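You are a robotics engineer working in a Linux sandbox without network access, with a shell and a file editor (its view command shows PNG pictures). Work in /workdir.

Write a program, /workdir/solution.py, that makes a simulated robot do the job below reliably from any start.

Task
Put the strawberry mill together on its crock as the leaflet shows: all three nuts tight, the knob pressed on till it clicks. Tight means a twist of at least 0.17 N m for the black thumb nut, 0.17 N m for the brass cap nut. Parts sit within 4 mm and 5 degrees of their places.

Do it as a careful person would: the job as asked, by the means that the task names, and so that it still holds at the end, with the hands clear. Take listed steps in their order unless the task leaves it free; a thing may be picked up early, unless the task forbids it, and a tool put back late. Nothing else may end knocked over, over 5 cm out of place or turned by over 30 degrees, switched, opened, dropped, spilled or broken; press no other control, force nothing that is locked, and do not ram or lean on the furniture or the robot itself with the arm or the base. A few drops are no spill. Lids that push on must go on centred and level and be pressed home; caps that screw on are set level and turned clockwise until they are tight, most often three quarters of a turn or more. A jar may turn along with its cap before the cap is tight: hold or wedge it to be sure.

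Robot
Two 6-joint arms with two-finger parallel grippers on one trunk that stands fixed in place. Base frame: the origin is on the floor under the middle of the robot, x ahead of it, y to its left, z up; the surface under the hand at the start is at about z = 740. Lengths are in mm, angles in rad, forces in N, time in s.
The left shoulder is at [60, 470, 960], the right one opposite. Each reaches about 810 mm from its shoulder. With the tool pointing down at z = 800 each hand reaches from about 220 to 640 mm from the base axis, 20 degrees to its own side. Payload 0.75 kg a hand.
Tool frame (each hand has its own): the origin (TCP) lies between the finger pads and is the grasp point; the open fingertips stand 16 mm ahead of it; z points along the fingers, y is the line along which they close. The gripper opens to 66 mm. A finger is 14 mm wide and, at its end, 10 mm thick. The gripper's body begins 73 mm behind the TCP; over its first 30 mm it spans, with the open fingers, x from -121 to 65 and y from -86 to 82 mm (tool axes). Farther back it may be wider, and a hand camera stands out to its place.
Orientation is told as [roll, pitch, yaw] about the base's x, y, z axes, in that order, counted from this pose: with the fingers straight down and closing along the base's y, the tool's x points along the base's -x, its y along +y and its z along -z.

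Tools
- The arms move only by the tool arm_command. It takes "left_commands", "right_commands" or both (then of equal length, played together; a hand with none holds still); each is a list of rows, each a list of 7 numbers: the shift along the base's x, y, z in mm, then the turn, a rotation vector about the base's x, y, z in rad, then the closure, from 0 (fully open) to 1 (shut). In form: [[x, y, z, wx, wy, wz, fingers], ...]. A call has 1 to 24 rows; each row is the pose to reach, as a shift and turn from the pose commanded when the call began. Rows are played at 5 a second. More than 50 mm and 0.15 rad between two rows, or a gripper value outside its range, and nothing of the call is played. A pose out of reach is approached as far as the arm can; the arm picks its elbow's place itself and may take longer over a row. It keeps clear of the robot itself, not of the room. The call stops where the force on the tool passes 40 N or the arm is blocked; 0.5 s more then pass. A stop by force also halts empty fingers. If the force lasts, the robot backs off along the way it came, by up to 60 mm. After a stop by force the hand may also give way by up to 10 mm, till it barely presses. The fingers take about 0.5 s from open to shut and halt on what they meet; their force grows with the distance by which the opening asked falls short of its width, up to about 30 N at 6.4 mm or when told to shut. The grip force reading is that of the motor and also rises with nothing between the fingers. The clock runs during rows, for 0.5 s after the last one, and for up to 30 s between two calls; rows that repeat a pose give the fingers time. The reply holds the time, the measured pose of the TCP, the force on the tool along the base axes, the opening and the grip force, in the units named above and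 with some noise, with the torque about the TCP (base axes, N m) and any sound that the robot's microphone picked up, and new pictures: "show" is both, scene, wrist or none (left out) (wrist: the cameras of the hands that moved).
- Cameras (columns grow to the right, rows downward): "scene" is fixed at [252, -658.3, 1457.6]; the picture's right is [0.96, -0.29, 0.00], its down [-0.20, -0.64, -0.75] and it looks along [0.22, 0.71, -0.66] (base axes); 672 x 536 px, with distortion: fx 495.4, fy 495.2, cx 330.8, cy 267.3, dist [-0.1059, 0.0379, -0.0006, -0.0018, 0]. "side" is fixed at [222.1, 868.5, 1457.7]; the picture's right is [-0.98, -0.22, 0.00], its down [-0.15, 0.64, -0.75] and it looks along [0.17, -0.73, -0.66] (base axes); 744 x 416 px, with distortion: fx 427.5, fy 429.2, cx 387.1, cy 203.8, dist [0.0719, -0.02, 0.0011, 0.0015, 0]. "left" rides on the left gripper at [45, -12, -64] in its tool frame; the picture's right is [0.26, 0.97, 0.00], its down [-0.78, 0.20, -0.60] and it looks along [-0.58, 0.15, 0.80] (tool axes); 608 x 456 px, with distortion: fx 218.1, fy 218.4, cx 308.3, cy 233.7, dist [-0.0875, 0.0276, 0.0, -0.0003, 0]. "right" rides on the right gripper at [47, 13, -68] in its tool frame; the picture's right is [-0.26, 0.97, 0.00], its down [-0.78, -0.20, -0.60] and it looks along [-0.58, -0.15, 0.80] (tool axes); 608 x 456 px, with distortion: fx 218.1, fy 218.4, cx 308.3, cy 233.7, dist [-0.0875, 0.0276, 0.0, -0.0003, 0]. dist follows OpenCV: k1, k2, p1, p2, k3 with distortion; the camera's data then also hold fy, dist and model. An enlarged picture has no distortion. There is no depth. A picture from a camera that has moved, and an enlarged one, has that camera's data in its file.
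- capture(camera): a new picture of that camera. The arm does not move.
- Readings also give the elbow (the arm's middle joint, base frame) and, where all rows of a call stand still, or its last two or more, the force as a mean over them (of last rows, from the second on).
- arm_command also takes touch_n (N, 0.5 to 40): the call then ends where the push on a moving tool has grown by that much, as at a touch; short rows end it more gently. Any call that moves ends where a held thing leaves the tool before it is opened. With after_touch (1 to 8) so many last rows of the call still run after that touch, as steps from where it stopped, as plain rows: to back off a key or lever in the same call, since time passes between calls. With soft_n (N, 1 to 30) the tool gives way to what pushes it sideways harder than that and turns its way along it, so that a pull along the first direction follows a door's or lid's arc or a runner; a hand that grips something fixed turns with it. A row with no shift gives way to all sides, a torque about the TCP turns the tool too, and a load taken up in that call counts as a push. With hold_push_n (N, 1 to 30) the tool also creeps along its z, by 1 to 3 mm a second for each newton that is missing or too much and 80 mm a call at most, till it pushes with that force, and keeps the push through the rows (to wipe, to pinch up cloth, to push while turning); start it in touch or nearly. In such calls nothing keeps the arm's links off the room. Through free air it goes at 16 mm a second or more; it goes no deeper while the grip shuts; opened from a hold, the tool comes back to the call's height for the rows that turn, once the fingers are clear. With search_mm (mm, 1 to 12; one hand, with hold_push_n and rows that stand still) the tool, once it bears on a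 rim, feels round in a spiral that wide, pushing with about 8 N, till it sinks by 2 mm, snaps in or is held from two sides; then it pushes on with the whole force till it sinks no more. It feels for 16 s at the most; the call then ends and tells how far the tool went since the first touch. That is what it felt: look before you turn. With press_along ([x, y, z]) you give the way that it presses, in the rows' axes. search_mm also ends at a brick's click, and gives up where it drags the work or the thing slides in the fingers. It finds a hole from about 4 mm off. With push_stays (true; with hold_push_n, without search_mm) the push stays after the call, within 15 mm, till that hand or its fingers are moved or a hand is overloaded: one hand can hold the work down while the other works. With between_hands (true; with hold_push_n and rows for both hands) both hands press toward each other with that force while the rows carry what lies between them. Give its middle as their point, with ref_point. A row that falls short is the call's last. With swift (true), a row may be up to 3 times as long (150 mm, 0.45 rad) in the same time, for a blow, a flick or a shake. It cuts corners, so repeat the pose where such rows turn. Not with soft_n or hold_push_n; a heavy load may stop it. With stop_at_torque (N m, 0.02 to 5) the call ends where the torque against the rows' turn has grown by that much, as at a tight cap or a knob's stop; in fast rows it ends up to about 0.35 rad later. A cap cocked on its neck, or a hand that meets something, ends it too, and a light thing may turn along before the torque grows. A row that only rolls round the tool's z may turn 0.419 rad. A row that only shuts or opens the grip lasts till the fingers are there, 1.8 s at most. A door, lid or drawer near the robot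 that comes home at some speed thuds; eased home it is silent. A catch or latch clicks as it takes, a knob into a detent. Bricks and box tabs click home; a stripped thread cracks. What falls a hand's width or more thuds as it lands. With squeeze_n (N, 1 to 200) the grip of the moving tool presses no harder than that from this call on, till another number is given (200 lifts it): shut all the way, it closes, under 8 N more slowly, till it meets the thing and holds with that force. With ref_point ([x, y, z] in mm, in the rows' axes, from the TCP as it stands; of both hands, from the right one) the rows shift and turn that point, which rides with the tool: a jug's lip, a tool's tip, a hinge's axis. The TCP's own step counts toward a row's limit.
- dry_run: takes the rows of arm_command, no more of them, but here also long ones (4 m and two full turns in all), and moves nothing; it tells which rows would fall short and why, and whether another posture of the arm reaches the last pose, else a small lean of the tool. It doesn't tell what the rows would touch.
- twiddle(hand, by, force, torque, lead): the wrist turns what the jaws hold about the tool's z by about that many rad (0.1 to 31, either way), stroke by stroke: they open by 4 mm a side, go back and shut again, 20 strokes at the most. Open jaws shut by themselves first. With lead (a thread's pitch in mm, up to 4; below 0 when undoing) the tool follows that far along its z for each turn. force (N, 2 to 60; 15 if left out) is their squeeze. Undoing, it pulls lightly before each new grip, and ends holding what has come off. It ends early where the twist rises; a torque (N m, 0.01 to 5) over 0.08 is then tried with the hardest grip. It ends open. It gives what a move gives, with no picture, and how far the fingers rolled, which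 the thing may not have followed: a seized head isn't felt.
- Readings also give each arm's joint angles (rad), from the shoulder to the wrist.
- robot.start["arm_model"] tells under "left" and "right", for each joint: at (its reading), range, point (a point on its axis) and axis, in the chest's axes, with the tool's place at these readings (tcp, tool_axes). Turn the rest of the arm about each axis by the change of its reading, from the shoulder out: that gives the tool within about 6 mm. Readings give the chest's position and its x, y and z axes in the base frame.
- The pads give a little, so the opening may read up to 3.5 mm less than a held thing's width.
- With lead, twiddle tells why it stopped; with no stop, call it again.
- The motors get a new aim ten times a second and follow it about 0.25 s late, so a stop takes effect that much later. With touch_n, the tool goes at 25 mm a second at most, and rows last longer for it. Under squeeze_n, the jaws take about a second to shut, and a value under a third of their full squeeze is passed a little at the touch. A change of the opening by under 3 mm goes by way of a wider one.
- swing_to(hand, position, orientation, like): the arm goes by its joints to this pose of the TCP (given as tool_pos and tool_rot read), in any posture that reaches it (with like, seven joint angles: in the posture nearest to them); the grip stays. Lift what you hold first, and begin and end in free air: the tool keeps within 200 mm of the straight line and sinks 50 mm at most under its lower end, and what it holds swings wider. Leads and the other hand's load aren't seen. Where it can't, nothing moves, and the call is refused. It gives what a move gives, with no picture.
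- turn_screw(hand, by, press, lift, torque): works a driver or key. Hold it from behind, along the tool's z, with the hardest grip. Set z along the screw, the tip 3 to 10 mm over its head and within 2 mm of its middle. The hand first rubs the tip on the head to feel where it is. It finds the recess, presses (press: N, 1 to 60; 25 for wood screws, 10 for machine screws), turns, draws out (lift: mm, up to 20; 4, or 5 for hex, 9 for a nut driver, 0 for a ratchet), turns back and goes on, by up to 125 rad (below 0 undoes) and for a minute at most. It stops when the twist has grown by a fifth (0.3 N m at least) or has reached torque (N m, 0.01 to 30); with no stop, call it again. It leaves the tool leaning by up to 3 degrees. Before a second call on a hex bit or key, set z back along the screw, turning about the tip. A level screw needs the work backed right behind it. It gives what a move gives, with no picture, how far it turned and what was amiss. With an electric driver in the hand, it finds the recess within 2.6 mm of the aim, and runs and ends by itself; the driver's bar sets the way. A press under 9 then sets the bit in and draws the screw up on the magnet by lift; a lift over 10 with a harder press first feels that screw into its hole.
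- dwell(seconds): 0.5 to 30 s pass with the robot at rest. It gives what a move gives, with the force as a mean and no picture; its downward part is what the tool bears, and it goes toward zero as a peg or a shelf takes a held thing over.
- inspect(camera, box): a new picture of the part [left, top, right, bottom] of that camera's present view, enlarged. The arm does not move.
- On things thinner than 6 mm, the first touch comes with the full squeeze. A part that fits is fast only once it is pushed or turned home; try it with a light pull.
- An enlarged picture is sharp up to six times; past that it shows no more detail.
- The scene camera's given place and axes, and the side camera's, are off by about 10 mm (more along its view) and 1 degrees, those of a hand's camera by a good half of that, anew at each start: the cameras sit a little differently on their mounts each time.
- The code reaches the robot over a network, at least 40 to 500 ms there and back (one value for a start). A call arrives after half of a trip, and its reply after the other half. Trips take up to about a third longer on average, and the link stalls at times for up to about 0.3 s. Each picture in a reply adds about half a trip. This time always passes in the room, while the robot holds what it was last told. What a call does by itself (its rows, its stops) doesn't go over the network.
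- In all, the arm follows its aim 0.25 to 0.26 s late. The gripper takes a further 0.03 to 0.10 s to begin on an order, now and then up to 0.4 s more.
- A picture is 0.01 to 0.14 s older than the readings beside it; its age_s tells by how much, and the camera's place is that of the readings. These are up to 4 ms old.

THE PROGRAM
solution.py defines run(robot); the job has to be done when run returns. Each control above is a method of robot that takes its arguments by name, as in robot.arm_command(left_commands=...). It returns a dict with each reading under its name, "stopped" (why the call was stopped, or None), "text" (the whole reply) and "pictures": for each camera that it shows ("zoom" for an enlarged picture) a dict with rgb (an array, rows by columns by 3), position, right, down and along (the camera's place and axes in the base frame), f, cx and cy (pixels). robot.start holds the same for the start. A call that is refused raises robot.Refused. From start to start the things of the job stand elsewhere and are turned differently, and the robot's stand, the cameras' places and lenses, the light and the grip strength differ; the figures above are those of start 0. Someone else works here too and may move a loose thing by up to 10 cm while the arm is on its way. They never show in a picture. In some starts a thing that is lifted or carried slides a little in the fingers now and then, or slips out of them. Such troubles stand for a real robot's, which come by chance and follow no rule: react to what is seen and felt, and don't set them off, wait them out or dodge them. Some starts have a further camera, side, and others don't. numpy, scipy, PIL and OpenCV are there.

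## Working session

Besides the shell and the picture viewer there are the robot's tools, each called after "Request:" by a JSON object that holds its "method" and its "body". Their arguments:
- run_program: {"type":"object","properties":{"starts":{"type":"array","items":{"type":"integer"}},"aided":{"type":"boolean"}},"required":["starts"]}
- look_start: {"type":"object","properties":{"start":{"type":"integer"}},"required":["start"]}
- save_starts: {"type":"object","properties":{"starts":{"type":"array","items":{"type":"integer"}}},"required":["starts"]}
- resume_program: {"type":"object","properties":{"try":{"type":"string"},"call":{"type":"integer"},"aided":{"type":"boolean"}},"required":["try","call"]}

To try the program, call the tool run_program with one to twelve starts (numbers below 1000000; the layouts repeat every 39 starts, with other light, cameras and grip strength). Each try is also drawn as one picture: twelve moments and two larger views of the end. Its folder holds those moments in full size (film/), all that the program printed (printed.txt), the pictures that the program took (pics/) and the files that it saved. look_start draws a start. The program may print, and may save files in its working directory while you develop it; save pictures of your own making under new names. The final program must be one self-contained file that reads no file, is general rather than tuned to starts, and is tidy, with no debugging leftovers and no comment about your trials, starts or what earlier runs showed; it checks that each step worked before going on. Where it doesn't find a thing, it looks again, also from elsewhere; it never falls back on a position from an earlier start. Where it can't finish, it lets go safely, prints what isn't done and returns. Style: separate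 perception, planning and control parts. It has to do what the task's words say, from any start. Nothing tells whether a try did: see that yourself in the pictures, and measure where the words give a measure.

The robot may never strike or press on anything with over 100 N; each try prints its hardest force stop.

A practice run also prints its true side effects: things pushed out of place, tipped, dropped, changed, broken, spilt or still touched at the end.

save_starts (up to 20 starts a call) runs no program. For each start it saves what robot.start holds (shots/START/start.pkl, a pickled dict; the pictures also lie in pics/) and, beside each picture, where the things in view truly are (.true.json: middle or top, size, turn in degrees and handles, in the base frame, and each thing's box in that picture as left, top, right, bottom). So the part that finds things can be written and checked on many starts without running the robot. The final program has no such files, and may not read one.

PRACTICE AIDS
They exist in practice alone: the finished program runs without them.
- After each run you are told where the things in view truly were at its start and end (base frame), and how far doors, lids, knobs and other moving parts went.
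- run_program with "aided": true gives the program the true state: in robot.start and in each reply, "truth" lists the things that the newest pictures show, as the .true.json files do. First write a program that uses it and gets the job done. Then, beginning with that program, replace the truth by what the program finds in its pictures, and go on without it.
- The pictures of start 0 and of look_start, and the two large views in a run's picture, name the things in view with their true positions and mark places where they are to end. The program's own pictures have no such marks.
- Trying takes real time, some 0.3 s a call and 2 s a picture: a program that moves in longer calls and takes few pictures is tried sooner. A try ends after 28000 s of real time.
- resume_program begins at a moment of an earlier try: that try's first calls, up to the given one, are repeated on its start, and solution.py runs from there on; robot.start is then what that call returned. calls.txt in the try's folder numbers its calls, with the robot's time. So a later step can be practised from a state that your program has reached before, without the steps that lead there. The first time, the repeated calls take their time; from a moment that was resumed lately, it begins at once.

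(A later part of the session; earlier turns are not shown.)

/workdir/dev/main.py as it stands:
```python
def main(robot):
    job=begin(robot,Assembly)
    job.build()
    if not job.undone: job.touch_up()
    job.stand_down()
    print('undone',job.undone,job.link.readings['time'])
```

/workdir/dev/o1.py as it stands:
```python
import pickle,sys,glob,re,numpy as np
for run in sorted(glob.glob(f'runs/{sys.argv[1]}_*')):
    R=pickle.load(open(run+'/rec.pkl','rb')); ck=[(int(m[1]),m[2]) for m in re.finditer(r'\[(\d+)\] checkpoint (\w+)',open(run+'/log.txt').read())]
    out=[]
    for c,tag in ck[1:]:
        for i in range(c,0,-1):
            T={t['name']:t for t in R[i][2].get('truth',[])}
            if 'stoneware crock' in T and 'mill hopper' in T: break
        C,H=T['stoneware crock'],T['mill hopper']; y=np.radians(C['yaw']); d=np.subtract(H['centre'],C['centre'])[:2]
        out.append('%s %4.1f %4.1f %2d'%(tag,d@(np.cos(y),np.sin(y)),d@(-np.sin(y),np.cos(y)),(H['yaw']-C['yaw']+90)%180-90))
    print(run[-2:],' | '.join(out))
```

```bash
cd /workdir; cat src/85_fastening.py
```

```text
# =============================================================================
# Making parts fast
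# =============================================================================

TIGHT = 0.26            # the twist that is aimed at, in N m
LEAST_TWIST = 0.19      # what will do where the fingers slip before that
NUT_OPENING = 39.0
NUT_WIDTH = 17.0        # the least opening that the fingers read on a nut or the knob


class Fastener(Fitter):
    """Screws the nuts down and presses the knob on."""

    def over(self, arm, name, height):
        """The upright tool pose with the fingertips this high over a part's foot."""
        upright = turn_between(arm.tool[:3, 2], -UP) @ arm.tool[:3, :3]
        return pose(self.world.frame(name)[:3, 3] + (height + TIP) * UP, upright)

    def above_seat(self, name):
        return self.world.frame(name)[2, 3] - self.seats(name)[0][2, 3]

    def reach_for(self, name):
        """Bring an open hand over a nut or the knob that is already on its pin; give the arm."""
        place = self.world.frame(name)[:3, 3]
        arm = self.planner.nearest(place)
        self.park(self.other(arm))
        arm.set_gap(NUT_OPENING)
        self.travel(arm, pose(place + 75 * UP, pointing(bearing(place - arm.shoulder), 0)))
        self.look_at_mill(arm, Doubt(14, 5, 1 * DEG, 6 * DEG))
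        arm.settle(self.over(arm, name, 20 + 16 * (name == 'knob')), within=1.5, height=2)
        return arm

    def take(self, arm, name, roll):
        """Roll the open hand to an angle and shut it on a nut or the knob that is on its pin."""
        arm.roll_to(roll, **FAST)
        for doubt in (Doubt(6, 3, 1 * DEG), Doubt(18, 6, 1 * DEG)):
            fit = self.sight(arm, [self.world.things[name]], doubt)
            if fit.score > GOOD_FIT - 0.1:
                break
        else:
            self.mill.remove(name)
            self.lose(name)
        self.world.put(name, levelled(name, fit.move @ self.world.frame(name)))
        log('nut at', (self.world.frame(name)[:3, 3] - self.seats(name)[0][:3, 3]).round(1), [t[1:] for t in truths([name.split()[-1]]) if t[4][1] > 800])  #dev
        arm.settle(self.over(arm, name, 12 if name == 'knob' else 6), within=1, height=1.5)
        arm.set_gap(0)
        if arm.gap < NUT_WIDTH:
            raise Setback(f'the fingers missed the {name}')
        arm.follow([arm.joints], force=-3 * UP, free=False, step=8)

    def let_go(self, arm, name):
        arm.ease()
        arm.set_gap(NUT_OPENING)
        arm.glide(self.over(arm, name, 8))

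    def wring(self, arm, end):
        """Turn a nut that binds on by small steps, up to a roll angle; True if the twist shows it to be tight."""
        twists = []
        while arm.roll > end and (len(twists) < 3 or twists[-1] > 0.1):
            arm.roll_by(-0.03)
            twists.append(arm.twist)
            log('nudge', arm.roll, arm.twist, arm.reading('ft_torque')[2])  #dev
            if len(twists) > 1 and min(twists[-2:]) > TIGHT:
                return True
            if len(twists) == 10:
                return np.median(twists[-6:]) > LEAST_TWIST
        return False

    def stroke(self, arm, end, pace):
        """Turn a nut clockwise, as far as a roll angle; True if it got tight.

        Slow strokes go in short legs, so that a tight nut cannot take the crock far round with it.
        """
        legs = 1 if pace is FAST else int((arm.roll - end) / 0.6) + 1
        for aim in np.linspace(arm.roll, end, legs + 1)[1:]:
            ran_free = arm.roll_to(aim, stop_at_torque=BINDING, **pace)
            log('stroke', pace is FAST, ran_free, arm.roll, arm.twist, arm.reading('ft_torque')[2])  #dev
            if arm.gap < NUT_WIDTH:
                break
            if (not ran_free or arm.twist > BINDING) and self.wring(arm, end - 0.15):
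                return True
        return False

    def screw_down(self, arm, name, low=-ROLL_LIMIT, high=ROLL_LIMIT):
        """Turn a nut stroke by stroke till it is tight.  The hand starts and ends open round it."""
        for _ in range(int(70 / (high - low))):
            self.take(arm, name, high)
            tight = self.stroke(arm, low, FAST if name != 'cap' and self.above_seat(name) > 2.8 else SLOW)
            self.let_go(arm, name)
            if tight and self.above_seat(name) > 4:
                raise Setback(f'the {name} binds high on its thread')
            if tight:
                return
        raise Setback(f'the {name} does not get tight')

    def look_at_crank(self, arm):
        """See which way the crank points; give how far it has turned since it was last seen."""
        world = self.world
        shaft = world.frame('cap')[:3, 3]
        crank = Body(SHAPES['crank'], standing(*shaft[:2], self.seats('crank')[0][2, 3], yaw_of(world.frame('crank'))))
        for roll in (ROLL_LIMIT, 0.5, -1.8):
            arm.roll_to(roll, **FAST)
            fit = self.sight(arm, [crank], Doubt(3, 2, 3 * DEG, np.pi, crank.frame[:3, 3]), [world.things['cap']])
            if fit.score > POOR_FIT:
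                turned = wrap(yaw_of(fit.move @ crank.frame) - yaw_of(world.frame('crank')))
                for name in ('paddle', 'crank'):
                    world.put(name, world.frame(name) @ standing(0, 0, 0, turned))
                log('crank', fit.score, yaw_of(world.frame('crank')) / DEG, truths(['crank', 'cap']))  #dev
                return turned
        raise Setback('the crank is not to be seen')

    def point_crank(self, arm, yaw, follows):
        """Turn the cap clockwise till the crank, which goes along once the cap is down, points a certain way."""
        lost = 0.0
        for count in range(16):
            turned = abs(self.look_at_crank(arm))
            lost = lost + 8 * DEG if count and follows and turned < 3 * DEG else 0.0
            follows = follows or turned > 25 * DEG
            need = (yaw_of(self.world.frame('crank')) - yaw) % (2 * np.pi)
            if follows and abs(wrap(need)) < 7 * DEG:
                return
            self.take(arm, 'cap', ROLL_LIMIT)
            end = max(arm.roll - need - lost, -ROLL_LIMIT) if follows else -ROLL_LIMIT
            arm.roll_to(end, stop_at_torque=BINDING, **FAST if not follows and self.above_seat('cap') > 2 else {})
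            self.let_go(arm, 'cap')
        raise Setback('the crank does not turn along with its cap')

    def hold_crank(self, arm):
        """Take the crank's end from the side."""
        crank, other = self.world.things['crank'], self.other(arm)
        joints = arm.calibration.joints_for(shifted(crank.frame @ CRANK_HOLD.tool @ pose((0, 0, -100)), 40 * UP))
        if joints is None:
            raise Setback('the other hand cannot reach the crank')
        arm.set_gap(50)
        arm.swing(arm.joints * (1, 1, 1, 0, 0, 1) - (0, 0, 0, 0, 0.4, 0))
        arm.follow([joints])
        for back, up, doubt in ((60, 22, Doubt(16, 10, 3 * DEG, 6 * DEG)), (25, 6, Doubt(5, 3, 1 * DEG, 3 * DEG))):
            arm.settle(shifted(crank.frame @ CRANK_HOLD.tool @ pose((0, 0, -back)), up * UP), within=2, height=2)
            fit = self.sight(arm, [crank], doubt, self.in_view(arm, 'crank') + fingers_at(other.tool, other.gap))
            if fit.score > POOR_FIT:
                crank = crank.moved(fit.move)
        arm.settle(crank.frame @ CRANK_HOLD.tool, within=2, height=1.5)
        arm.set_gap(0)
        log('holding', arm.gap)  #dev
        if abs(arm.gap - CRANK_HOLD.width) > 4:
            raise Setback('the other hand missed the crank')

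    def tighten_cap(self, arm):
        """Screw the cap down while the other hand holds the crank; then turn the crank over the bar."""
        holder = self.other(arm)
        yaw = self.planner.crank_turn(holder, self.world.frame('crank'))
        self.point_crank(arm, yaw, False)
        facing = wrap(arm.roll + yaw - bearing(arm.tool[:3, 0]))
        middle = np.clip(facing, -ROLL_LIMIT, ROLL_LIMIT)
        arm.roll_to(middle, **FAST)
        self.hold_crank(holder)
        self.screw_down(arm, 'cap', max(facing - 1.75, -ROLL_LIMIT), min(facing + 1.75, ROLL_LIMIT))
        arm.roll_to(middle, **FAST)
        self.withdraw(holder)
        bar = self.world.frame('bar')
        self.point_crank(arm, yaw_of(bar) + np.pi * (bar[:3, 0] @ (arm.shoulder - bar[:3, 3]) < 0), True)

    def press_knob(self, arm):
        """Push the knob, which is in the fingers, down its pin till it clicks."""
        over_pin = arm.tool
        for force in (6, 10, 14, 18, 22, 26, 30):
            if self.link.clicked:
                break
            arm.glide(pose((*over_pin[:2, 3], arm.tool[2, 3]), over_pin[:3, :3]), force=-force * UP, free=False, step=8)
            log('push', force, arm.tool[2, 3] - over_pin[2, 3], arm.reading('contact_force').round(), truths(['knob', 'crank']))  #dev
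        self.world.move(['knob'], pose(arm.tool[:3, 3] - over_pin[:3, 3]))
        if not self.link.clicked:
            raise Setback('the knob did not click')

    def fasten(self, arm, name):
        """Make a nut or the knob fast.  The hand is over it or, just after putting it on, shut on it."""
        if name == 'knob':
            if arm.closure < 1:
                self.take(arm, name, arm.roll)
            self.press_knob(arm)
        else:
            if arm.closure == 1:
                self.let_go(arm, name)
            if name == 'cap':
                self.tighten_cap(arm)
            else:
                self.screw_down(arm, name)
        self.withdraw(arm)
        if name != 'knob' and self.view_from(arm, self.world.things['bar'].middle, 130, 5):
            self.look_at_mill(arm, Doubt(14, 5, 1 * DEG, 8 * DEG))

    def way_to_middle(self, arm):
        """The shift along the bar that would take the hopper to the middle of the crock, as seen from above."""
        arm.set_gap(FULL_GAP)
        self.view_from(arm, self.world.things['bar'].middle, 130, 5)
        self.look_at_mill(arm, Doubt(14, 5, 1 * DEG, 8 * DEG))
        hopper = self.world.frame('hopper')
        crock = Body(SHAPES['crock'], hopper @ inverse(pose(SEATS['hopper'].offset)))
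        fit = self.sight(arm, [crock], Doubt(5, 0.5, 0.2 * DEG, 2 * DEG), self.in_view(arm, 'crock'))
        if fit.score < POOR_FIT:
            raise Setback('the crock is not to be seen under the hopper')
        self.world.put('crock', fit.move @ crock.frame)
        log('off middle', (carry(fit.move, crock.middle) - crock.middle) @ hopper[:3, :3], truths(['crock', 'hopper', 'cap']))  #dev
        return hopper[:3, 0] * (hopper[:3, 0] @ (carry(fit.move, crock.middle) - crock.middle))

    def centre_hopper(self):
        """Screwing pushes the hopper to the end of its play in the crock; slide it back by the bar."""
        arm = self.planner.nearest(self.world.frame('bar')[:3, 3])
        for _ in range(3):
            way = self.way_to_middle(arm)
            hold = norm(way) > 1.3 and self.planner.bar_hold()
            if not hold:
                return
            arm = hold[1].arm
            self.close_in('bar', *hold)
            self.shove(arm, way, 0.8)
            self.withdraw(arm)
```

```bash
cd /workdir; sed -n 244,310p src/40_plan.py; dev/build.sh dev/harness.py dev/main.py
```

```text
    def transfer(self, name, start, goals, rise, lean=ANY_LEAN, limit=np.inf, arms=None):
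        """The best way to bring a part from start to one of the goals in one go, or None."""
        best = None
        if any(self.world.clearance(placed(shifted(start, up * UP), part_cloud(name)), [name], 3) < 2 for up in (40, 70, 100)):
            return None
        for arm in arms or self.arms:
            places = {}
            for grasp in sorted((g for g in grasps_of(name) if abs(g.lean) <= lean), key=lambda g: g.cost):
                if grasp.cost > limit:
                    break
                if not any(within_reach(arm, goal @ grasp.tool) for goal in goals):
                    continue
                pick = self.station(arm, name, start, grasp)
                for goal in goals if pick and grasp.cost + pick.cost < limit else ():
                    key = np.round(goal @ grasp.tool + 1e-4, 2).tobytes()
                    if key not in places:
                        places[key] = self.station(arm, name, goal, grasp, rise)
                    if places[key] and grasp.cost + pick.cost + places[key].cost < limit:
                        best = Transfer(name, grasp, pick, places[key], goal)
                        limit = best.cost - 0.02
        return best

    def finger_room(self, name):
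        """The room for the fingers in the best grasp on a part, up to what will do; below 0 if there is no grasp."""
        frame, best = self.world.frame(name), -1.0
        for grasp, arm in itertools.product(sorted(grasps_of(name), key=lambda g: g.cost), self.arms):
            station = within_reach(arm, frame @ grasp.tool) and self.station(arm, name, frame, grasp)
            best = max(best, station.room) if station else best
            if best >= SCANT_ROOM:
                break
        return best

    def way_out(self, name):
        """How the shut fingertips can slide a low round part towards the open, or None."""
        world, frame = self.world, self.world.frame(name)
        if name not in SCREWS or frame[2, 3] > TABLE + 10 or tilt_of(frame) > 5 * DEG:
            return None
        ways = np.array([heading(angle) for angle in np.arange(36) * 10 * DEG])
        rooms = world.floor_plan(name).query(frame[:2, 3] + ways[:, None, :2] * np.arange(0, 40, 3.0)[:, None])[0]
        scores = np.minimum(rooms, 40).mean(1) * (rooms.min(1) > min(rooms[0, 0], 15) - 0.7)
        if scores.max() < rooms[0, 0] + 2:
            return None
        way, top, best = NUDGE * ways[scores.argmax()], SHAPES[name].edges[:, 2].max(), None
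        for lean, yaw, arm in itertools.product(np.arange(0, 50, 8) * DEG, np.arange(12) * 30 * DEG, self.arms):
            behind = -3 * bool(lean) * unit(way) @ frame[:3, :3]
            grasp = Grasp(behind + (top + 2) * UP, yaw, lean, 0, 0, pad=FINGER_HALF * bool(lean))
            tool = frame @ grasp.tool
            stops = tool @ pose((0, 0, -HOVER)), tool, shifted(tool, way)
            postures = [arm.calibration.joints_for(stop) for stop in stops]
            if (all(joints is not None for joints in postures)
                    and all(world.clearance(placed(stop, hand_cloud(0)), [name], 4) > 3.5 for stop in stops)):
                station = Station(arm, tool, stops[0], 0, AMPLE_ROOM, max(strain(arm, joints) for joints in postures) / 2)
                plan = Transfer(name, grasp, station, station, shifted(frame, way))
                best = plan if best is None or plan.cost < best.cost else best
        return best

    def neighbours(self, name, fixed):
        """The small loose parts close to a part, the closest first."""
        points = placed(self.world.frame(name), part_cloud(name))[:, :3]
        gaps = {other: body.distances(points, 35).min() for other, body in self.world.things.items()
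                if other.split()[-1] in LOOKS and other not in (name, 'hopper', *fixed)}
        return sorted((other for other in gaps if gaps[other] < 35), key=gaps.get)

    def nearest(self, point):
        return min(self.arms, key=lambda arm: norm(point - arm.shoulder))

    def spots(self, name, arms, avoid):
3183 solution.py
```

Request:
{"method": "run_program", "body": {"starts": [49,65,81,83,84,85,86,87,88,89,90,91], "aided": true}}

```text
start 49: the program ran to its end; ended at 2008 s after 1240 calls; force stops 0; side effects: none; picture: runs/049_start49/film.png
truly, at the start (base frame, mm): stoneware crock middle [557.0, 0.0, 795.0], turned -1.0 degrees; mill hopper middle [705.0, 357.0, 775.0], turned -76.0 degrees; sieve disc middle [538.0, 388.0, 754.0], turned 168.0 degrees; mill paddle middle [451.0, 143.0, 773.0], turned -174.0 degrees; red bridge bar middle [596.0, -273.0, 759.0], turned -1.0 degrees; mill crank middle [578.0, -186.0, 757.0], turned 176.0 degrees; black thumb nut middle [452.0, -164.0, 747.0], turned 56.0 degrees; black thumb nut middle [491.0, -362.0, 751.0], turned -46.0 degrees; brass cap nut middle [505.0, -313.0, 752.0], turned 91.0 degrees; red crank knob middle [623.0, -121.0, 757.0], turned -65.0 degrees; yellow crank tray middle [595.0, -323.0, 748.0], turned -91.0 degrees
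truly, at the end (base frame, mm): stoneware crock middle [481.0, 130.0, 795.0], turned -15.0 degrees; mill hopper middle [480.0, 129.0, 831.0], turned 165.0 degrees; sieve disc middle [481.0, 129.0, 813.0], turned 171.0 degrees; mill paddle middle [480.0, 130.0, 840.0], turned -77.0 degrees; red bridge bar middle [480.0, 130.0, 852.0], turned -14.0 degrees; mill crank middle [453.0, 139.0, 869.0], turned 160.0 degrees; black thumb nut middle [563.0, 108.0, 862.0], turned -124.0 degrees; black thumb nut middle [397.0, 151.0, 862.0], turned 129.0 degrees; brass cap nut middle [479.0, 130.0, 874.0], turned 163.0 degrees; red crank knob middle [426.0, 149.0, 881.0], turned 47.0 degrees; yellow crank tray middle [595.0, -323.0, 748.0], turned -91.0 degrees; yellow hopper tray middle [600.0, 334.0, 749.0], turned -91.0 degrees
A setback on the way to the hopper: the nut is not where it was.
undone [] 2007.5

start 65: the program ran to its end; ended at 1640 s after 1046 calls; force stops 0; side effects: none; picture: runs/049_start65/film.png
truly, at the start (base frame, mm): stoneware crock middle [529.0, 15.0, 795.0], turned 2.0 degrees; mill hopper middle [597.0, 398.0, 775.0], turned -115.0 degrees; sieve disc middle [404.0, 431.0, 754.0], turned 172.0 degrees; mill paddle middle [426.0, 316.0, 777.0], turned -87.0 degrees; red bridge bar middle [505.0, -255.0, 759.0], turned 0.0 degrees; mill crank middle [359.0, -397.0, 765.0], turned -116.0 degrees; black thumb nut middle [390.0, 1.0, 747.0], turned -157.0 degrees; black thumb nut middle [501.0, -391.0, 751.0], turned -2.0 degrees; brass cap nut middle [464.0, -152.0, 748.0], turned -11.0 degrees; red crank knob middle [438.0, -464.0, 757.0], turned 126.0 degrees; yellow hopper tray middle [508.0, 377.0, 749.0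], turned -87.0 degrees
truly, at the end (base frame, mm): stoneware crock middle [377.0, 156.0, 795.0], turned 10.0 degrees; mill hopper middle [378.0, 157.0, 831.0], turned -170.0 degrees; sieve disc middle [377.0, 157.0, 813.0], turned 88.0 degrees; mill paddle middle [377.0, 157.0, 840.0], turned -164.0 degrees; red bridge bar middle [377.0, 156.0, 852.0], turned 10.0 degrees; mill crank middle [350.0, 149.0, 870.0], turned -165.0 degrees; black thumb nut middle [293.0, 142.0, 862.0], turned 163.0 degrees; black thumb nut middle [463.0, 173.0, 862.0], turned 166.0 degrees; brass cap nut middle [376.0, 157.0, 874.0], turned 73.0 degrees; red crank knob middle [322.0, 142.0, 881.0], turned -18.0 degrees; yellow hopper tray middle [507.0, 377.0, 749.0], turned -87.0 degrees; yellow crank tray middle [505.0, -305.0, 748.0], turned -90.0 degrees
undone [] 1640.4

start 81: the program ran to its end; ended at 1547 s after 973 calls; force stops 0; side effects: none; picture: runs/049_start81/film.png
truly, at the start (base frame, mm): stoneware crock middle [402.0, -48.0, 795.0], turned 46.0 degrees; mill hopper middle [502.0, 350.0, 775.0], turned -91.0 degrees; sieve disc middle [348.0, 408.0, 754.0], turned 89.0 degrees; mill paddle middle [444.0, 152.0, 773.0], turned 88.0 degrees; red bridge bar middle [455.0, -255.0, 759.0], turned 0.0 degrees; mill crank middle [473.0, -213.0, 764.0], turned 1.0 degrees; black thumb nut middle [498.0, -462.0, 747.0], turned 139.0 degrees; black thumb nut middle [324.0, -240.0, 751.0], turned 155.0 degrees; brass cap nut middle [639.0, -236.0, 748.0], turned 140.0 degrees; red crank knob middle [642.0, -453.0, 757.0], turned -43.0 degrees; yellow crank tray middle [455.0, -305.0, 748.0], turned -90.0 degrees
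truly, at the end (base frame, mm): stoneware crock middle [335.0, -98.0, 795.0], turned -11.0 degrees; mill hopper middle [336.0, -99.0, 831.0], turned 169.0 degrees; sieve disc middle [335.0, -100.0, 813.0], turned -91.0 degrees; mill paddle middle [335.0, -100.0, 840.0], turned -80.0 degrees; red bridge bar middle [335.0, -99.0, 852.0], turned -12.0 degrees; mill crank middle [308.0, -90.0, 869.0], turned 158.0 degrees; black thumb nut middle [420.0, -116.0, 862.0], turned -72.0 degrees; black thumb nut middle [252.0, -82.0, 862.0], turned -8.0 degrees; brass cap nut middle [334.0, -99.0, 874.0], turned -154.0 degrees; red crank knob middle [281.0, -79.0, 881.0], turned -159.0 degrees; yellow hopper tray middle [432.0, 352.0, 749.0], turned -91.0 degrees; yellow crank tray middle [455.0, -305.0, 748.0], turned -90.0 degrees
undone [] 1547.4

start 83: the program ran to its end; ended at 1843 s after 1064 calls; force stops 0; side effects: none; picture: runs/049_start83/film.png
truly, at the start (base frame, mm): stoneware crock middle [421.0, 132.0, 795.0], turned 130.0 degrees; mill hopper middle [522.0, 465.0, 775.0], turned -101.0 degrees; sieve disc middle [381.0, 548.0, 754.0], turned 79.0 degrees; mill paddle middle [324.0, 443.0, 777.0], turned -125.0 degrees; red bridge bar middle [459.0, -166.0, 759.0], turned 1.0 degrees; mill crank middle [566.0, -295.0, 769.0], turned 36.0 degrees; black thumb nut middle [426.0, -46.0, 747.0], turned -4.0 degrees; black thumb nut middle [516.0, -318.0, 751.0], turned 8.0 degrees; brass cap nut middle [315.0, -366.0, 748.0], turned -17.0 degrees; red crank knob middle [319.0, -63.0, 757.0], turned 92.0 degrees; yellow crank tray middle [459.0, -216.0, 748.0], turned -90.0 degrees
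truly, at the end (base frame, mm): stoneware crock middle [358.0, 200.0, 795.0], turned 128.0 degrees; mill hopper middle [358.0, 200.0, 831.0], turned -52.0 degrees; sieve disc middle [359.0, 200.0, 813.0], turned 28.0 degrees; mill paddle middle [359.0, 201.0, 840.0], turned 3.0 degrees; red bridge bar middle [358.0, 201.0, 852.0], turned 128.0 degrees; mill crank middle [343.0, 225.0, 869.0], turned 123.0 degrees; black thumb nut middle [411.0, 132.0, 862.0], turned -108.0 degrees; black thumb nut middle [305.0, 268.0, 862.0], turned 159.0 degrees; brass cap nut middle [358.0, 202.0, 874.0], turned -88.0 degrees; red crank knob middle [328.0, 249.0, 881.0], turned -42.0 degrees; yellow hopper tray middle [454.0, 478.0, 749.0], turned -101.0 degrees; yellow crank tray middle [459.0, -216.0, 748.0], turned -90.0 degrees
A setback on the way to the bar: the bar slipped out of the fingers.
A setback on the way to the nut: the nut is not where it was.
undone [] 1842.5

start 84: the program ran to its end; ended at 1871 s after 1132 calls; force stops 0; side effects: none; picture: runs/049_start84/film.png
truly, at the start (base frame, mm): stoneware crock middle [505.0, -32.0, 795.0], turned -122.0 degrees; mill hopper middle [589.0, 306.0, 775.0], turned 95.0 degrees; sieve disc middle [398.0, 334.0, 754.0], turned 156.0 degrees; mill paddle middle [405.0, 205.0, 777.0], turned -89.0 degrees; red bridge bar middle [505.0, -305.0, 759.0], turned 0.0 degrees; mill crank middle [491.0, -213.0, 760.0], turned -160.0 degrees; black thumb nut middle [622.0, -383.0, 751.0], turned -75.0 degrees; black thumb nut middle [318.0, -205.0, 747.0], turned -171.0 degrees; brass cap nut middle [331.0, -344.0, 748.0], turned 165.0 degrees; red crank knob middle [663.0, -146.0, 757.0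], turned -92.0 degrees; yellow hopper tray middle [489.0, 263.0, 749.0], turned -89.0 degrees; yellow crank tray middle [505.0, -355.0, 748.0], turned -90.0 degrees
truly, at the end (base frame, mm): stoneware crock middle [373.0, -118.0, 795.0], turned 155.0 degrees; mill hopper middle [375.0, -119.0, 831.0], turned -24.0 degrees; sieve disc middle [374.0, -120.0, 813.0], turned -82.0 degrees; mill paddle middle [373.0, -120.0, 840.0], turned 46.0 degrees; red bridge bar middle [374.0, -119.0, 852.0], turned -24.0 degrees; mill crank middle [346.0, -111.0, 869.0], turned 161.0 degrees; black thumb nut middle [296.0, -84.0, 862.0], turned 81.0 degrees; black thumb nut middle [453.0, -155.0, 862.0], turned 2.0 degrees; brass cap nut middle [372.0, -119.0, 874.0], turned 15.0 degrees; red crank knob middle [319.0, -101.0, 881.0], turned -103.0 degrees; yellow crank tray middle [505.0, -355.0, 748.0], turned -90.0 degrees; yellow hopper tray middle [489.0, 263.0, 749.0], turned -89.0 degrees
undone [] 1871.0

start 85: the program ran to its end; ended at 2413 s after 1248 calls; force stops 0; side effects: none; picture: runs/049_start85/film.png
truly, at the start (base frame, mm): stoneware crock middle [472.0, 14.0, 795.0], turned 94.0 degrees; mill hopper middle [660.0, 385.0, 775.0], turned 10.0 degrees; sieve disc middle [472.0, 438.0, 754.0], turned 93.0 degrees; mill paddle middle [406.0, 203.0, 773.0], turned 114.0 degrees; red bridge bar middle [555.0, -205.0, 759.0], turned 0.0 degrees; mill crank middle [640.0, 36.0, 753.0], turned 135.0 degrees; black thumb nut middle [565.0, -293.0, 751.0], turned 118.0 degrees; black thumb nut middle [585.0, -9.0, 747.0], turned 146.0 degrees; brass cap nut middle [367.0, -217.0, 748.0], turned 120.0 degrees; red crank knob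 middle [413.0, -417.0, 757.0], turned -19.0 degrees; yellow crank tray middle [555.0, -255.0, 748.0], turned -90.0 degrees
truly, at the end (base frame, mm): stoneware crock middle [433.0, -66.0, 795.0], turned -1.0 degrees; mill hopper middle [434.0, -66.0, 831.0], turned -1.0 degrees; sieve disc middle [434.0, -68.0, 813.0], turned 10.0 degrees; mill paddle middle [433.0, -67.0, 840.0], turned 59.0 degrees; red bridge bar middle [433.0, -67.0, 852.0], turned 179.0 degrees; mill crank middle [405.0, -67.0, 869.0], turned 179.0 degrees; black thumb nut middle [348.0, -65.0, 862.0], turned 127.0 degrees; black thumb nut middle [520.0, -68.0, 862.0], turned 151.0 degrees; brass cap nut middle [432.0, -67.0, 874.0], turned -36.0 degrees; red crank knob middle [376.0, -66.0, 881.0], turned -173.0 degrees; yellow hopper tray middle [560.0, 388.0, 749.0], turned -87.0 degrees; yellow crank tray middle [555.0, -255.0, 748.0], turned -90.0 degrees
A setback on the way to the second nut: the second nut is not where it was.
A setback on the way to the second nut: the place for the second nut is not to be seen.
A setback on the way to the second nut: the place for the second nut is not to be seen.
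undone [] 2413.3

start 86: the program ran to its end; ended at 1863 s after 1035 calls; force stops 0; side effects: none; picture: runs/049_start86/film.png
truly, at the start (base frame, mm): stoneware crock middle [548.0, -36.0, 795.0], turned -29.0 degrees; mill hopper middle [620.0, 289.0, 775.0], turned -95.0 degrees; sieve disc middle [470.0, 356.0, 754.0], turned 85.0 degrees; mill paddle middle [430.0, 246.0, 777.0], turned -117.0 degrees; red bridge bar middle [555.0, -305.0, 759.0], turned 0.0 degrees; mill crank middle [443.0, -450.0, 763.0], turned -106.0 degrees; black thumb nut middle [424.0, -335.0, 751.0], turned 148.0 degrees; black thumb nut middle [625.0, -455.0, 751.0], turned 7.0 degrees; brass cap nut middle [528.0, -502.0, 748.0], turned -87.0 degrees; red crank knob middle [576.0, -516.0, 757.0], turned 30.0 degrees; yellow crank tray middle [555.0, -355.0, 748.0], turned -90.0 degrees
truly, at the end (base frame, mm): stoneware crock middle [431.0, -167.0, 795.0], turned -18.0 degrees; mill hopper middle [429.0, -166.0, 831.0], turned -19.0 degrees; sieve disc middle [428.0, -167.0, 813.0], turned 89.0 degrees; mill paddle middle [428.0, -167.0, 840.0], turned -15.0 degrees; red bridge bar middle [427.0, -167.0, 852.0], turned -19.0 degrees; mill crank middle [400.0, -161.0, 870.0], turned 167.0 degrees; black thumb nut middle [510.0, -194.0, 862.0], turned -37.0 degrees; black thumb nut middle [347.0, -138.0, 862.0], turned -8.0 degrees; brass cap nut middle [427.0, -167.0, 874.0], turned 39.0 degrees; red crank knob middle [372.0, -154.0, 881.0], turned -91.0 degrees; yellow crank tray middle [555.0, -355.0, 748.0], turned -90.0 degrees; yellow hopper tray middle [551.0, 294.0, 749.0], turned -95.0 degrees
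undone [] 1862.4

start 87: the program ran to its end; ended at 1771 s after 1057 calls; force stops 0; side effects: none; picture: runs/049_start87/film.png
truly, at the start (base frame, mm): stoneware crock middle [424.0, 68.0, 795.0], turned 160.0 degrees; mill hopper middle [562.0, 348.0, 775.0], turned 91.0 degrees; sieve disc middle [414.0, 425.0, 754.0], turned 93.0 degrees; mill paddle middle [628.0, 45.0, 773.0], turned 17.0 degrees; red bridge bar middle [482.0, -241.0, 759.0], turned 5.0 degrees; mill crank middle [412.0, -446.0, 753.0], turned 6.0 degrees; black thumb nut middle [593.0, -296.0, 751.0], turned 27.0 degrees; black thumb nut middle [340.0, -67.0, 747.0], turned -16.0 degrees; brass cap nut middle [582.0, -187.0, 752.0], turned 62.0 degrees; red crank knob middle [429.0, -369.0, 761.0], turned 9.0 degrees; yellow crank tray middle [487.0, -290.0, 748.0], turned -85.0 degrees; yellow hopper tray middle [502.0, 375.0, 749.0], turned -87.0 degrees
truly, at the end (base frame, mm): stoneware crock middle [380.0, 152.0, 795.0], turned -173.0 degrees; mill hopper middle [380.0, 153.0, 831.0], turned 8.0 degrees; sieve disc middle [379.0, 153.0, 813.0], turned 12.0 degrees; mill paddle middle [378.0, 153.0, 840.0], turned -107.0 degrees; red bridge bar middle [379.0, 152.0, 852.0], turned -173.0 degrees; mill crank middle [351.0, 147.0, 869.0], turned -169.0 degrees; black thumb nut middle [465.0, 164.0, 862.0], turned -149.0 degrees; black thumb nut middle [295.0, 142.0, 862.0], turned 126.0 degrees; brass cap nut middle [377.0, 153.0, 874.0], turned -167.0 degrees; red crank knob middle [322.0, 142.0, 881.0], turned -124.0 degrees; yellow hopper tray middle [502.0, 375.0, 749.0], turned -87.0 degrees; yellow crank tray middle [487.0, -290.0, 748.0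], turned -85.0 degrees
undone [] 1771.2

start 88: the program ran to its end; ended at 2152 s after 1181 calls; force stops 0; side effects: none; picture: runs/049_start88/film.png
truly, at the start (base frame, mm): stoneware crock middle [557.0, 0.0, 795.0], turned -1.0 degrees; mill hopper middle [705.0, 357.0, 775.0], turned -76.0 degrees; sieve disc middle [538.0, 388.0, 754.0], turned 168.0 degrees; mill paddle middle [451.0, 143.0, 773.0], turned -174.0 degrees; red bridge bar middle [596.0, -273.0, 759.0], turned -1.0 degrees; mill crank middle [578.0, -186.0, 757.0], turned 176.0 degrees; black thumb nut middle [452.0, -164.0, 747.0], turned 56.0 degrees; black thumb nut middle [491.0, -362.0, 751.0], turned -46.0 degrees; brass cap nut middle [505.0, -313.0, 752.0], turned 91.0 degrees; red crank knob middle [623.0, -120.0, 757.0], turned -65.0 degrees
truly, at the end (base frame, mm): stoneware crock middle [480.0, 128.0, 795.0], turned -12.0 degrees; mill hopper middle [482.0, 129.0, 831.0], turned 168.0 degrees; sieve disc middle [482.0, 128.0, 813.0], turned 177.0 degrees; mill paddle middle [481.0, 129.0, 840.0], turned -70.0 degrees; red bridge bar middle [481.0, 129.0, 852.0], turned -12.0 degrees; mill crank middle [453.0, 134.0, 869.0], turned 169.0 degrees; black thumb nut middle [566.0, 110.0, 862.0], turned -147.0 degrees; black thumb nut middle [398.0, 147.0, 862.0], turned 108.0 degrees; brass cap nut middle [479.0, 129.0, 874.0], turned -15.0 degrees; red crank knob middle [424.0, 140.0, 881.0], turned 154.0 degrees; yellow crank tray middle [595.0, -323.0, 748.0], turned -91.0 degrees; yellow hopper tray middle [600.0, 334.0, 749.0], turned -91.0 degrees
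A setback on the way to the sieve: the sieve slipped out of the fingers.
undone [] 2152.2

start 89: the program ran to its end; ended at 1946 s after 1140 calls; force stops 0; side effects: none; picture: runs/049_start89/film.png
truly, at the start (base frame, mm): stoneware crock middle [505.0, 28.0, 795.0], turned 89.0 degrees; mill hopper middle [589.0, 426.0, 775.0], turned -73.0 degrees; sieve disc middle [403.0, 467.0, 754.0], turned 95.0 degrees; mill paddle middle [413.0, 356.0, 777.0], turned -85.0 degrees; red bridge bar middle [507.0, -209.0, 759.0], turned -5.0 degrees; mill crank middle [634.0, -59.0, 753.0], turned 128.0 degrees; black thumb nut middle [518.0, -277.0, 751.0], turned 130.0 degrees; black thumb nut middle [440.0, -150.0, 751.0], turned 18.0 degrees; brass cap nut middle [464.0, -271.0, 752.0], turned 80.0 degrees; red crank knob middle [339.0, -3.0, 757.0], turned 180.0 degrees; yellow crank tray middle [503.0, -259.0, 748.0], turned -95.0 degrees; yellow hopper tray middle [493.0, 420.0, 749.0], turned -85.0 degrees
truly, at the end (base frame, mm): stoneware crock middle [382.0, 198.0, 795.0], turned 110.0 degrees; mill hopper middle [382.0, 197.0, 831.0], turned -70.0 degrees; sieve disc middle [382.0, 198.0, 813.0], turned 32.0 degrees; mill paddle middle [382.0, 198.0, 840.0], turned 111.0 degrees; red bridge bar middle [381.0, 198.0, 852.0], turned 111.0 degrees; mill crank middle [371.0, 224.0, 870.0], turned 113.0 degrees; black thumb nut middle [352.0, 277.0, 862.0], turned 36.0 degrees; black thumb nut middle [412.0, 116.0, 862.0], turned -28.0 degrees; brass cap nut middle [381.0, 199.0, 874.0], turned 143.0 degrees; red crank knob middle [360.0, 250.0, 881.0], turned 32.0 degrees; yellow hopper tray middle [491.0, 420.0, 749.0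], turned -85.0 degrees; yellow crank tray middle [503.0, -259.0, 748.0], turned -95.0 degrees
A setback on the way to the crank: the crank is not where it was.
undone [] 1945.7

start 90: the program ran to its end; ended at 1832 s after 1117 calls; force stops 0; side effects: none; picture: runs/049_start90/film.png
truly, at the start (base frame, mm): stoneware crock middle [369.0, 162.0, 795.0], turned -92.0 degrees; mill hopper middle [519.0, 471.0, 775.0], turned -84.0 degrees; sieve disc middle [561.0, 79.0, 750.0], turned -144.0 degrees; mill paddle middle [346.0, 424.0, 778.0], turned 35.0 degrees; red bridge bar middle [455.0, -155.0, 759.0], turned 0.0 degrees; mill crank middle [470.0, -336.0, 764.0], turned -104.0 degrees; black thumb nut middle [355.0, -360.0, 747.0], turned -88.0 degrees; black thumb nut middle [575.0, -111.0, 751.0], turned 60.0 degrees; brass cap nut middle [275.0, -94.0, 748.0], turned -98.0 degrees; red crank knob middle [425.0, -58.0, 757.0], turned 88.0 degrees; yellow crank tray middle [455.0, -205.0, 748.0], turned -90.0 degrees; yellow hopper tray middle [449.0, 463.0, 749.0], turned -84.0 degrees; mill leaflet middle [755.0, 72.0, 873.0], turned -88.0 degrees
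truly, at the end (base frame, mm): stoneware crock middle [352.0, 177.0, 795.0], turned -62.0 degrees; mill hopper middle [353.0, 177.0, 831.0], turned -62.0 degrees; sieve disc middle [353.0, 177.0, 813.0], turned 144.0 degrees; mill paddle middle [353.0, 177.0, 840.0], turned 4.0 degrees; red bridge bar middle [352.0, 178.0, 852.0], turned -63.0 degrees; mill crank middle [338.0, 202.0, 869.0], turned 121.0 degrees; black thumb nut middle [393.0, 101.0, 862.0], turned 159.0 degrees; black thumb nut middle [313.0, 253.0, 862.0], turned -112.0 degrees; brass cap nut middle [352.0, 178.0, 874.0], turned -25.0 degrees; red crank knob middle [323.0, 226.0, 881.0], turned -28.0 degrees; yellow hopper tray middle [449.0, 463.0, 749.0], turned -84.0 degrees; yellow crank tray middle [455.0, -205.0, 748.0], turned -90.0 degrees
A setback on the way to the bar: the bar is not where it was.
A setback on the way to the bar: the bar is not in the fingers.
A setback on the way to the bar: the bar slipped out of the fingers.
undone [] 1831.9

start 91: the program ran to its end; ended at 1932 s after 1182 calls; force stops 0; side effects: none; picture: runs/049_start91/film.png
truly, at the start (base frame, mm): stoneware crock middle [493.0, 13.0, 795.0], turned 145.0 degrees; mill hopper middle [532.0, 389.0, 775.0], turned -85.0 degrees; sieve disc middle [380.0, 439.0, 754.0], turned -102.0 degrees; mill paddle middle [383.0, 318.0, 777.0], turned -85.0 degrees; red bridge bar middle [455.0, -255.0, 759.0], turned 0.0 degrees; mill crank middle [339.0, -365.0, 757.0], turned -164.0 degrees; black thumb nut middle [320.0, -131.0, 747.0], turned -54.0 degrees; black thumb nut middle [528.0, -455.0, 747.0], turned 22.0 degrees; brass cap nut middle [629.0, -278.0, 748.0], turned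 -128.0 degrees; red crank knob middle [299.0, -79.0, 757.0], turned -163.0 degrees; yellow crank tray middle [455.0, -305.0, 748.0], turned -90.0 degrees; yellow hopper tray middle [462.0, 383.0, 749.0], turned -85.0 degrees
truly, at the end (base frame, mm): stoneware crock middle [325.0, 158.0, 795.0], turned 142.0 degrees; mill hopper middle [325.0, 158.0, 831.0], turned 142.0 degrees; sieve disc middle [326.0, 158.0, 813.0], turned -129.0 degrees; mill paddle middle [325.0, 159.0, 840.0], turned 88.0 degrees; red bridge bar middle [325.0, 158.0, 852.0], turned 143.0 degrees; mill crank middle [301.0, 174.0, 869.0], turned 146.0 degrees; black thumb nut middle [258.0, 211.0, 862.0], turned 99.0 degrees; black thumb nut middle [393.0, 105.0, 862.0], turned -71.0 degrees; brass cap nut middle [324.0, 159.0, 874.0], turned -137.0 degrees; red crank knob middle [277.0, 191.0, 881.0], turned -8.0 degrees; yellow hopper tray middle [459.0, 383.0, 749.0], turned -85.0 degrees; yellow crank tray middle [455.0, -305.0, 748.0], turned -90.0 degrees
A setback on the way to the nut: the nut sits askew in the fingers.
A setback on the way to the crank: the crank slipped out of the fingers.
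A setback on the way to the crank: the crank is not where it was.
undone [] 1931.7
```

```bash
cd /workdir; source dev/lg.sh; cat dev/lg.sh; for s in 49 83 85 88 89 90 91; do echo "== $s"; grep -n "SETBACK\|SOUND.*thud\|STOPPED.*left" runs/049_start$s/log.txt | cut -c1-160; done; python dev/o1.py 049
```

```text
lg () { awk -v a=$2 -v b=$3 '{n=substr($1,2)+0} /^\[/ && n>=a && n<=b' runs/$1/log.txt | grep -v pickle | cut -c1-${4:-130}; }
ev () { grep -E "^\[.*(shift|fetch|SETBACK|STOPPED|SOUND|workplace)" runs/$1/log.txt | grep -v pickle | cut -c1-${2:-120}; }
== 49
41:[113] SETBACK hopper the nut is not where it was 
== 83
150:[280] STOPPED arm_command stopped in row 17 (right hand): the held thing left the tool; the commanded pose is now the measured one
151:[280] SETBACK bar the bar slipped out of the fingers 
187:[335] SETBACK nut the nut is not where it was 
387:[679] STOPPED arm_command stopped in row 6 (left hand): the torque grew by the amount asked; the commanded pose is now the measured one
== 85
386:[614] SOUND heard: thud
389:[616] SETBACK second nut the second nut is not where it was 
408:[650] SETBACK second nut the place for the second nut is not to be seen 
433:[688] SETBACK second nut the place for the second nut is not to be seen 
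514:[851] STOPPED arm_command stopped in row 9 (left hand): the torque grew by the amount asked; the commanded pose is now the measured one
== 88
121:[199] STOPPED arm_command stopped in row 11 (left hand): the held thing left the tool; the commanded pose is now the measured one
122:[199] SETBACK sieve the sieve slipped out of the fingers 
== 89
290:[470] STOPPED arm_command stopped in row 5 (left hand): the torque grew by the amount asked; the commanded pose is now the measured one
381:[624] STOPPED arm_command stopped in row 10 (left hand): the torque grew by the amount asked; the commanded pose is now the measured one
395:[644] SETBACK crank the crank is not where it was 
595:[1019] STOPPED arm_command stopped in row 4 (left hand): the torque grew by the amount asked; the commanded pose is now the measured one
== 90
163:[302] SETBACK bar the bar is not where it was 
174:[335] SETBACK bar the bar is not in the fingers 
175:[336] STOPPED arm_command stopped in row 1 (left hand): the held thing left the tool; the commanded pose is now the measured one
176:[336] SETBACK bar the bar slipped out of the fingers 
309:[558] STOPPED arm_command stopped in row 10 (left hand): the torque grew by the amount asked; the commanded pose is now the measured one
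== 91
249:[397] SETBACK nut the nut sits askew in the fingers 
450:[750] STOPPED arm_command stopped in row 8 (right hand): the held thing left the tool; the commanded pose is now the measured one
451:[750] SETBACK crank the crank slipped out of the fingers 
459:[771] SETBACK crank the crank is not where it was 
49 hop  2.0  0.0  1 | sie  2.0  0.0  0 | pad  2.0  0.0  0 | bar  1.0  1.0  0 | nut -1.0 -0.1  0 | sec -1.9 -0.5  0 | cra -1.9 -0.5  0 | cap -1.9 -0.5  0 | kno -1.9 -0.5  0
65 hop -2.2 -0.6  0 | sie -2.2 -0.6  0 | pad -2.2 -0.6  0 | bar -2.2 -0.6  0 | nut -2.0  0.4  0 | sec -2.1 -0.6  0 | cra -2.1 -0.6  0 | cap -2.0  0.3  0 | kno -2.0  0.3  0
81 hop -0.7 -1.2  0 | sie -1.0 -0.2  0 | pad  0.2 -1.0  0 | bar  0.2 -1.0  0 | nut  1.2 -0.7  0 | sec  1.9  0.5  0 | cra  1.9  0.5  0 | cap  1.2 -0.8  0 | kno  1.2 -0.8  0
83 hop  0.0  0.0  0 | sie  0.0  0.0  0 | pad  0.0  0.0  0 | bar  0.0  0.0  0 | nut  1.4  0.1  0 | sec  2.8  0.3  0 | cra  2.8  0.3  0 | cap  1.6 -1.2  0 | kno  1.6 -1.2  0
84 hop -1.3  0.6  0 | sie -2.2  0.2  0 | pad -2.2  0.2  0 | bar -2.2  0.2  0 | nut  2.2 -0.1 -1 | sec  1.8  0.8  0 | cra  1.8  0.8  0 | cap  2.2 -0.1  1 | kno  2.2 -0.1  1
85 hop  1.2  0.7  0 | sie  1.9 -0.5  0 | pad  1.9 -0.5  0 | bar  1.9 -0.5  0 | nut  2.2  0.5  0 | sec -2.0 -0.0  0 | cra -1.0 -0.0  0 | cap -3.0 -0.1  0 | kno -3.0 -0.1  0
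86 hop  2.2 -0.3  0 | sie  2.2 -0.3  0 | pad  2.2 -0.3  0 | bar  2.2 -0.3  0 | nut -1.3  0.6  0 | sec  2.2 -0.3  0 | cra  2.2 -0.3  0 | cap  2.2 -0.3  0 | kno  2.2 -0.3  0
87 hop  0.0  0.0  0 | sie  0.0  0.0  0 | pad  0.0  0.0  0 | bar  0.2  1.0  1 | nut  2.0 -0.4  0 | sec  3.0 -0.4 -1 | cra  3.0 -0.4 -1 | cap  3.0 -0.4 -1 | kno  3.0 -0.4 -1
88 hop  0.0  0.0 -1 | sie  1.0  0.0  0 | pad  1.0  0.0  0 | bar  1.0  0.0  0 | nut -2.0 -0.1 -1 | sec -1.0 -0.2 -1 | cra -1.0 -0.2 -1 | cap -1.9 -0.4  0 | kno -1.7 -1.4  0
89 hop -0.9  0.3  0 | sie -2.2 -0.3  0 | pad -2.2 -0.3  0 | bar -2.2 -0.3  0 | nut  1.9 -0.6 -1 | sec  2.2  0.3  0 | cra  1.9 -0.7  0 | cap  2.6  1.2  0 | kno  2.6  1.2  0
90 hop  0.5  0.9  0 | sie  0.5  0.9  0 | pad  0.5  0.9  0 | bar  0.5  0.9  0 | nut -1.7  1.0  0 | sec -2.2  0.1  0 | cra -2.2  0.1  0 | cap -2.2  0.1  0 | kno -2.2  0.1  0
91 hop  0.0  0.0  0 | sie  0.0  0.0  0 | pad  0.0  0.0  0 | bar  0.8  0.6  0 | nut  2.0 -1.0  0 | sec  1.6  1.2  0 | cra  1.6  1.2  0 | cap  2.2  0.4  0 | kno  2.2  0.4  0
```

```bash
cd /workdir; source dev/lg.sh; lg 049_start85 590 720 170
```

```text
[590] locate stud 0.69 183 [ 0.2  0.2 -0.3  0.1  0.   0. ] 0.04
[593] locate stud 0.63 183 [-0.1  0.8  0.1 -0.  -0.   0. ] 0.04
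[593] sighted [0.   0.53 0.59]
[594] locate nut 0.65 272 [ 0.  -0.1  0.1  0.1  0.  -0. ] 0.04
[594] grip 23.3 [-0.41 -0.27 22.03] [-0.3 -1.3]
[599] hover [ 0.8 -0.2 12.8  0.2  0.2 -0.2]
[600] locate nut 0.57 272 [ 0.5 -0.3  0.2 -0.5 -0.8 -0. ] 0.08
[600] grip 23.2 [-0.47 -0.35 22.01] [-0.6  0.3]
[605] hover [-0.2  0.  10.7 -0.   0.4  0. ]
[606] down 0.0 [ 1.1 -0.6  8.4 -0.3 -0.1 -0.1] [ 5. -4.  5.]
[607] down 0.0 [ 1.2 -0.5  8.3 -0.3 -0.1 -0. ] [ 7. -5.  6.]
[608] down 3 [ 1.4 -0.4  8.4 -0.3 -0.2 -0. ] [-6.  4.  8.]
[608] lowered second nut 8.39
[610] first turn 8.39 4.1 [ 3.4  5.   4.1  0.6  0.2 41.3]
[614] SOUND heard: thud
[615] locate nut 0.1 252 [ 3.7 -2.9 -2.9 -0.1  0.  -0. ] 0.08
[616] locate nut 0.16 267 [ 7.  -6.6  1.   0.5 -0.1  0. ] 0.11
[616] SETBACK second nut the second nut is not where it was 
[623] locate nut 0.21 292 [ -8.9   0.3  15.1 -18.4   8.3 -15.9] 0.3
[630] locate nut 0.67 295 [ 0.4 -0.7  1.8 -0.3  0.   4.3] 0.15
[630] fetch second nut left 0.35 0.0 47 47
[633] locate nut 0.7 291 [-0.3  0.1 -0.7  0.7  0.2 -0. ] 0.17
[634] at 14 [-0.5 -1.2 -0.8  0.1  0.2 -0.1]
[635] locate nut 0.74 291 [ 0.5 -0.1 -0.1  0.7  0.1 -0. ] 0.09
[636] at 0 [ 0.4  0.5 -0.1 -0.2 -0.   0.2]
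[637] shut 23.8 25
[639] locate nut 0.7 272 [ 0.3 -2.   1.5 -2.8  0.3  0. ] 0.1
[639] grip 23.8 [ 0.42 -0.61 20.59] [0.5 2.9]
[641] locate nut 0.61 278 [ 0.4 -0.3 -0.1 -0.2 -0.1  0. ] 0.13
[641] grip 23.8 [ 0.25 -0.63 20.74] [ 0.2 -0.3]
[641] vantage 0.45 [0. 0. 0.]
[643] locate hopper+bar 0.36 400 [ 2.1 11.6  0.1 -0.1 -0.2 -0.8] 0.26
[645] hover [-0.3  0.3 44.4  0.8 -0.1 -0.3]
[647] locate stud 0.12 161 [ 5.  -0.4  1.7  0.  -0.  -0. ] 0.04
[650] locate stud 0.16 158 [-2.9 -2.6 -0.  -0.  -0.  -0. ] 0.04
[650] SETBACK second nut the place for the second nut is not to be seen 
[654] locate nut 0.69 278 [ 1.  -0.5  0.3 -0.1  0.3  0. ] 0.1
[654] grip 23.8 [ 0.25 -0.6  20.72] [-3.9 -4.5]
[656] down 0.0 [-1.4  0.5 32.3 -0.2  0.1  0.1] [1. 0. 4.]
[657] down 0.0 [-1.3  1.2 24.7 -0.1  0.2  0. ] [-5.  0.  3.]
[658] down 0.0 [-2.   0.9 16.9 -0.2  0.6  0.2] [-3. -0.  3.]
[659] down 0.0 [-1.5  1.1  9.4 -0.1  0.4  0.2] [2. 1. 2.]
[660] down 0.0 [-1.8  1.2  3.1 -0.   0.4  0.1] [-1.  0.  7.]
[661] down 0.0 [-0.7  1.8  2.4  0.1  0.1 -0.1] [-6. -0. 21.]
[662] down 1.5 [-0.4  1.8  2.4  0.1  0.1 -0.1] [-5.  0. 19.]
[668] fetch second nut left 0.28 0.0 47 47
[671] locate nut 0.69 274 [ 0.9 -0.6  0.8  0.3  0.3  0. ] 0.17
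[673] at 14 [-0.4  0.3  0.9  0.1  0.6 -0.1]
[674] locate nut 0.68 275 [0.  0.1 0.1 0.5 0.3 0. ] 0.09
[675] at 0 [ 0.1 -0.6 -0.1 -0.3  0.3 -0.1]
[676] shut 23.9 25
[678] locate nut 0.61 274 [ 0.2  0.3 -0.2  0.7  0.1  0. ] 0.1
[678] grip 23.9 [ 0.33 -0.12 21.88] [-0.3 -0.6]
[680] locate nut 0.6 272 [ 0.3 -0.3 -0.3 -0.2 -0.1  0. ] 0.12
[680] grip 23.6 [ 0.33 -0.16 22.15] [ 1.  -0.2]
[680] vantage 0.48 [0. 0. 0.]
[682] locate hopper+bar 0.43 400 [-0.2  0.1  1.   0.9  0.  -3.1] 0.24
[683] hover [-0.6 -2.5 45.1 -0.  -0.1 -0.3]
[685] locate stud 0.21 183 [ 8.1  1.6  2.1  0.1 -0.  -0. ] 0.04
[688] locate stud 0.14 123 [-4.4  2.9  2.1  0.  -0.  -0. ] 0.04
[688] SETBACK second nut the place for the second nut is not to be seen 
[692] locate nut 0.68 268 [ 0.9 -0.3  0.2  0.2  0.1 -0. ] 0.12
[692] grip 23.4 [ 0.29 -0.2  22.18] [ 0.7 -1.3]
[694] down 0.0 [-1.   0.6 32.3 -0.3  0.2  0.1] [ 2. -2.  2.]
[695] down 0.0 [-1.2  1.2 25.7 -0.2  0.3  0.2] [2. 1. 3.]
[696] down 0.0 [-1.4  1.2 18.6 -0.2  0.5 -0.1] [-1. -0.  1.]
[697] down 0.0 [-2.7  1.1 11.9 -0.3  0.9 -0.1] [-1. -0.  3.]
[698] down 0.0 [-2.6  1.6  5.  -0.1  0.8  0.1] [-0.  0.  3.]
[699] down 0.0 [ 0.1  1.7  2.9 -0.2  0.1  0.4] [-2.  1. 16.]
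[700] down 1.5 [ 0.2  1.7  2.8 -0.1 -0.   0.4] [-1. -1. 14.]
[706] fetch second nut left 0.36 0.0 47 47
[709] locate nut 0.75 291 [ 0.2 -0.5  0.2  0.8  0.2 -0. ] 0.14
[712] at 14 [-1.2  0.2  0.5  0.   0.8  0.2]
[713] locate nut 0.68 291 [-0.2  0.  -0.   0.6  0.3 -0. ] 0.1
[718] at 0 [ 0.7 -0.2 -0.6 -0.1  0.  -0.1]
[719] shut 23.6 25
```

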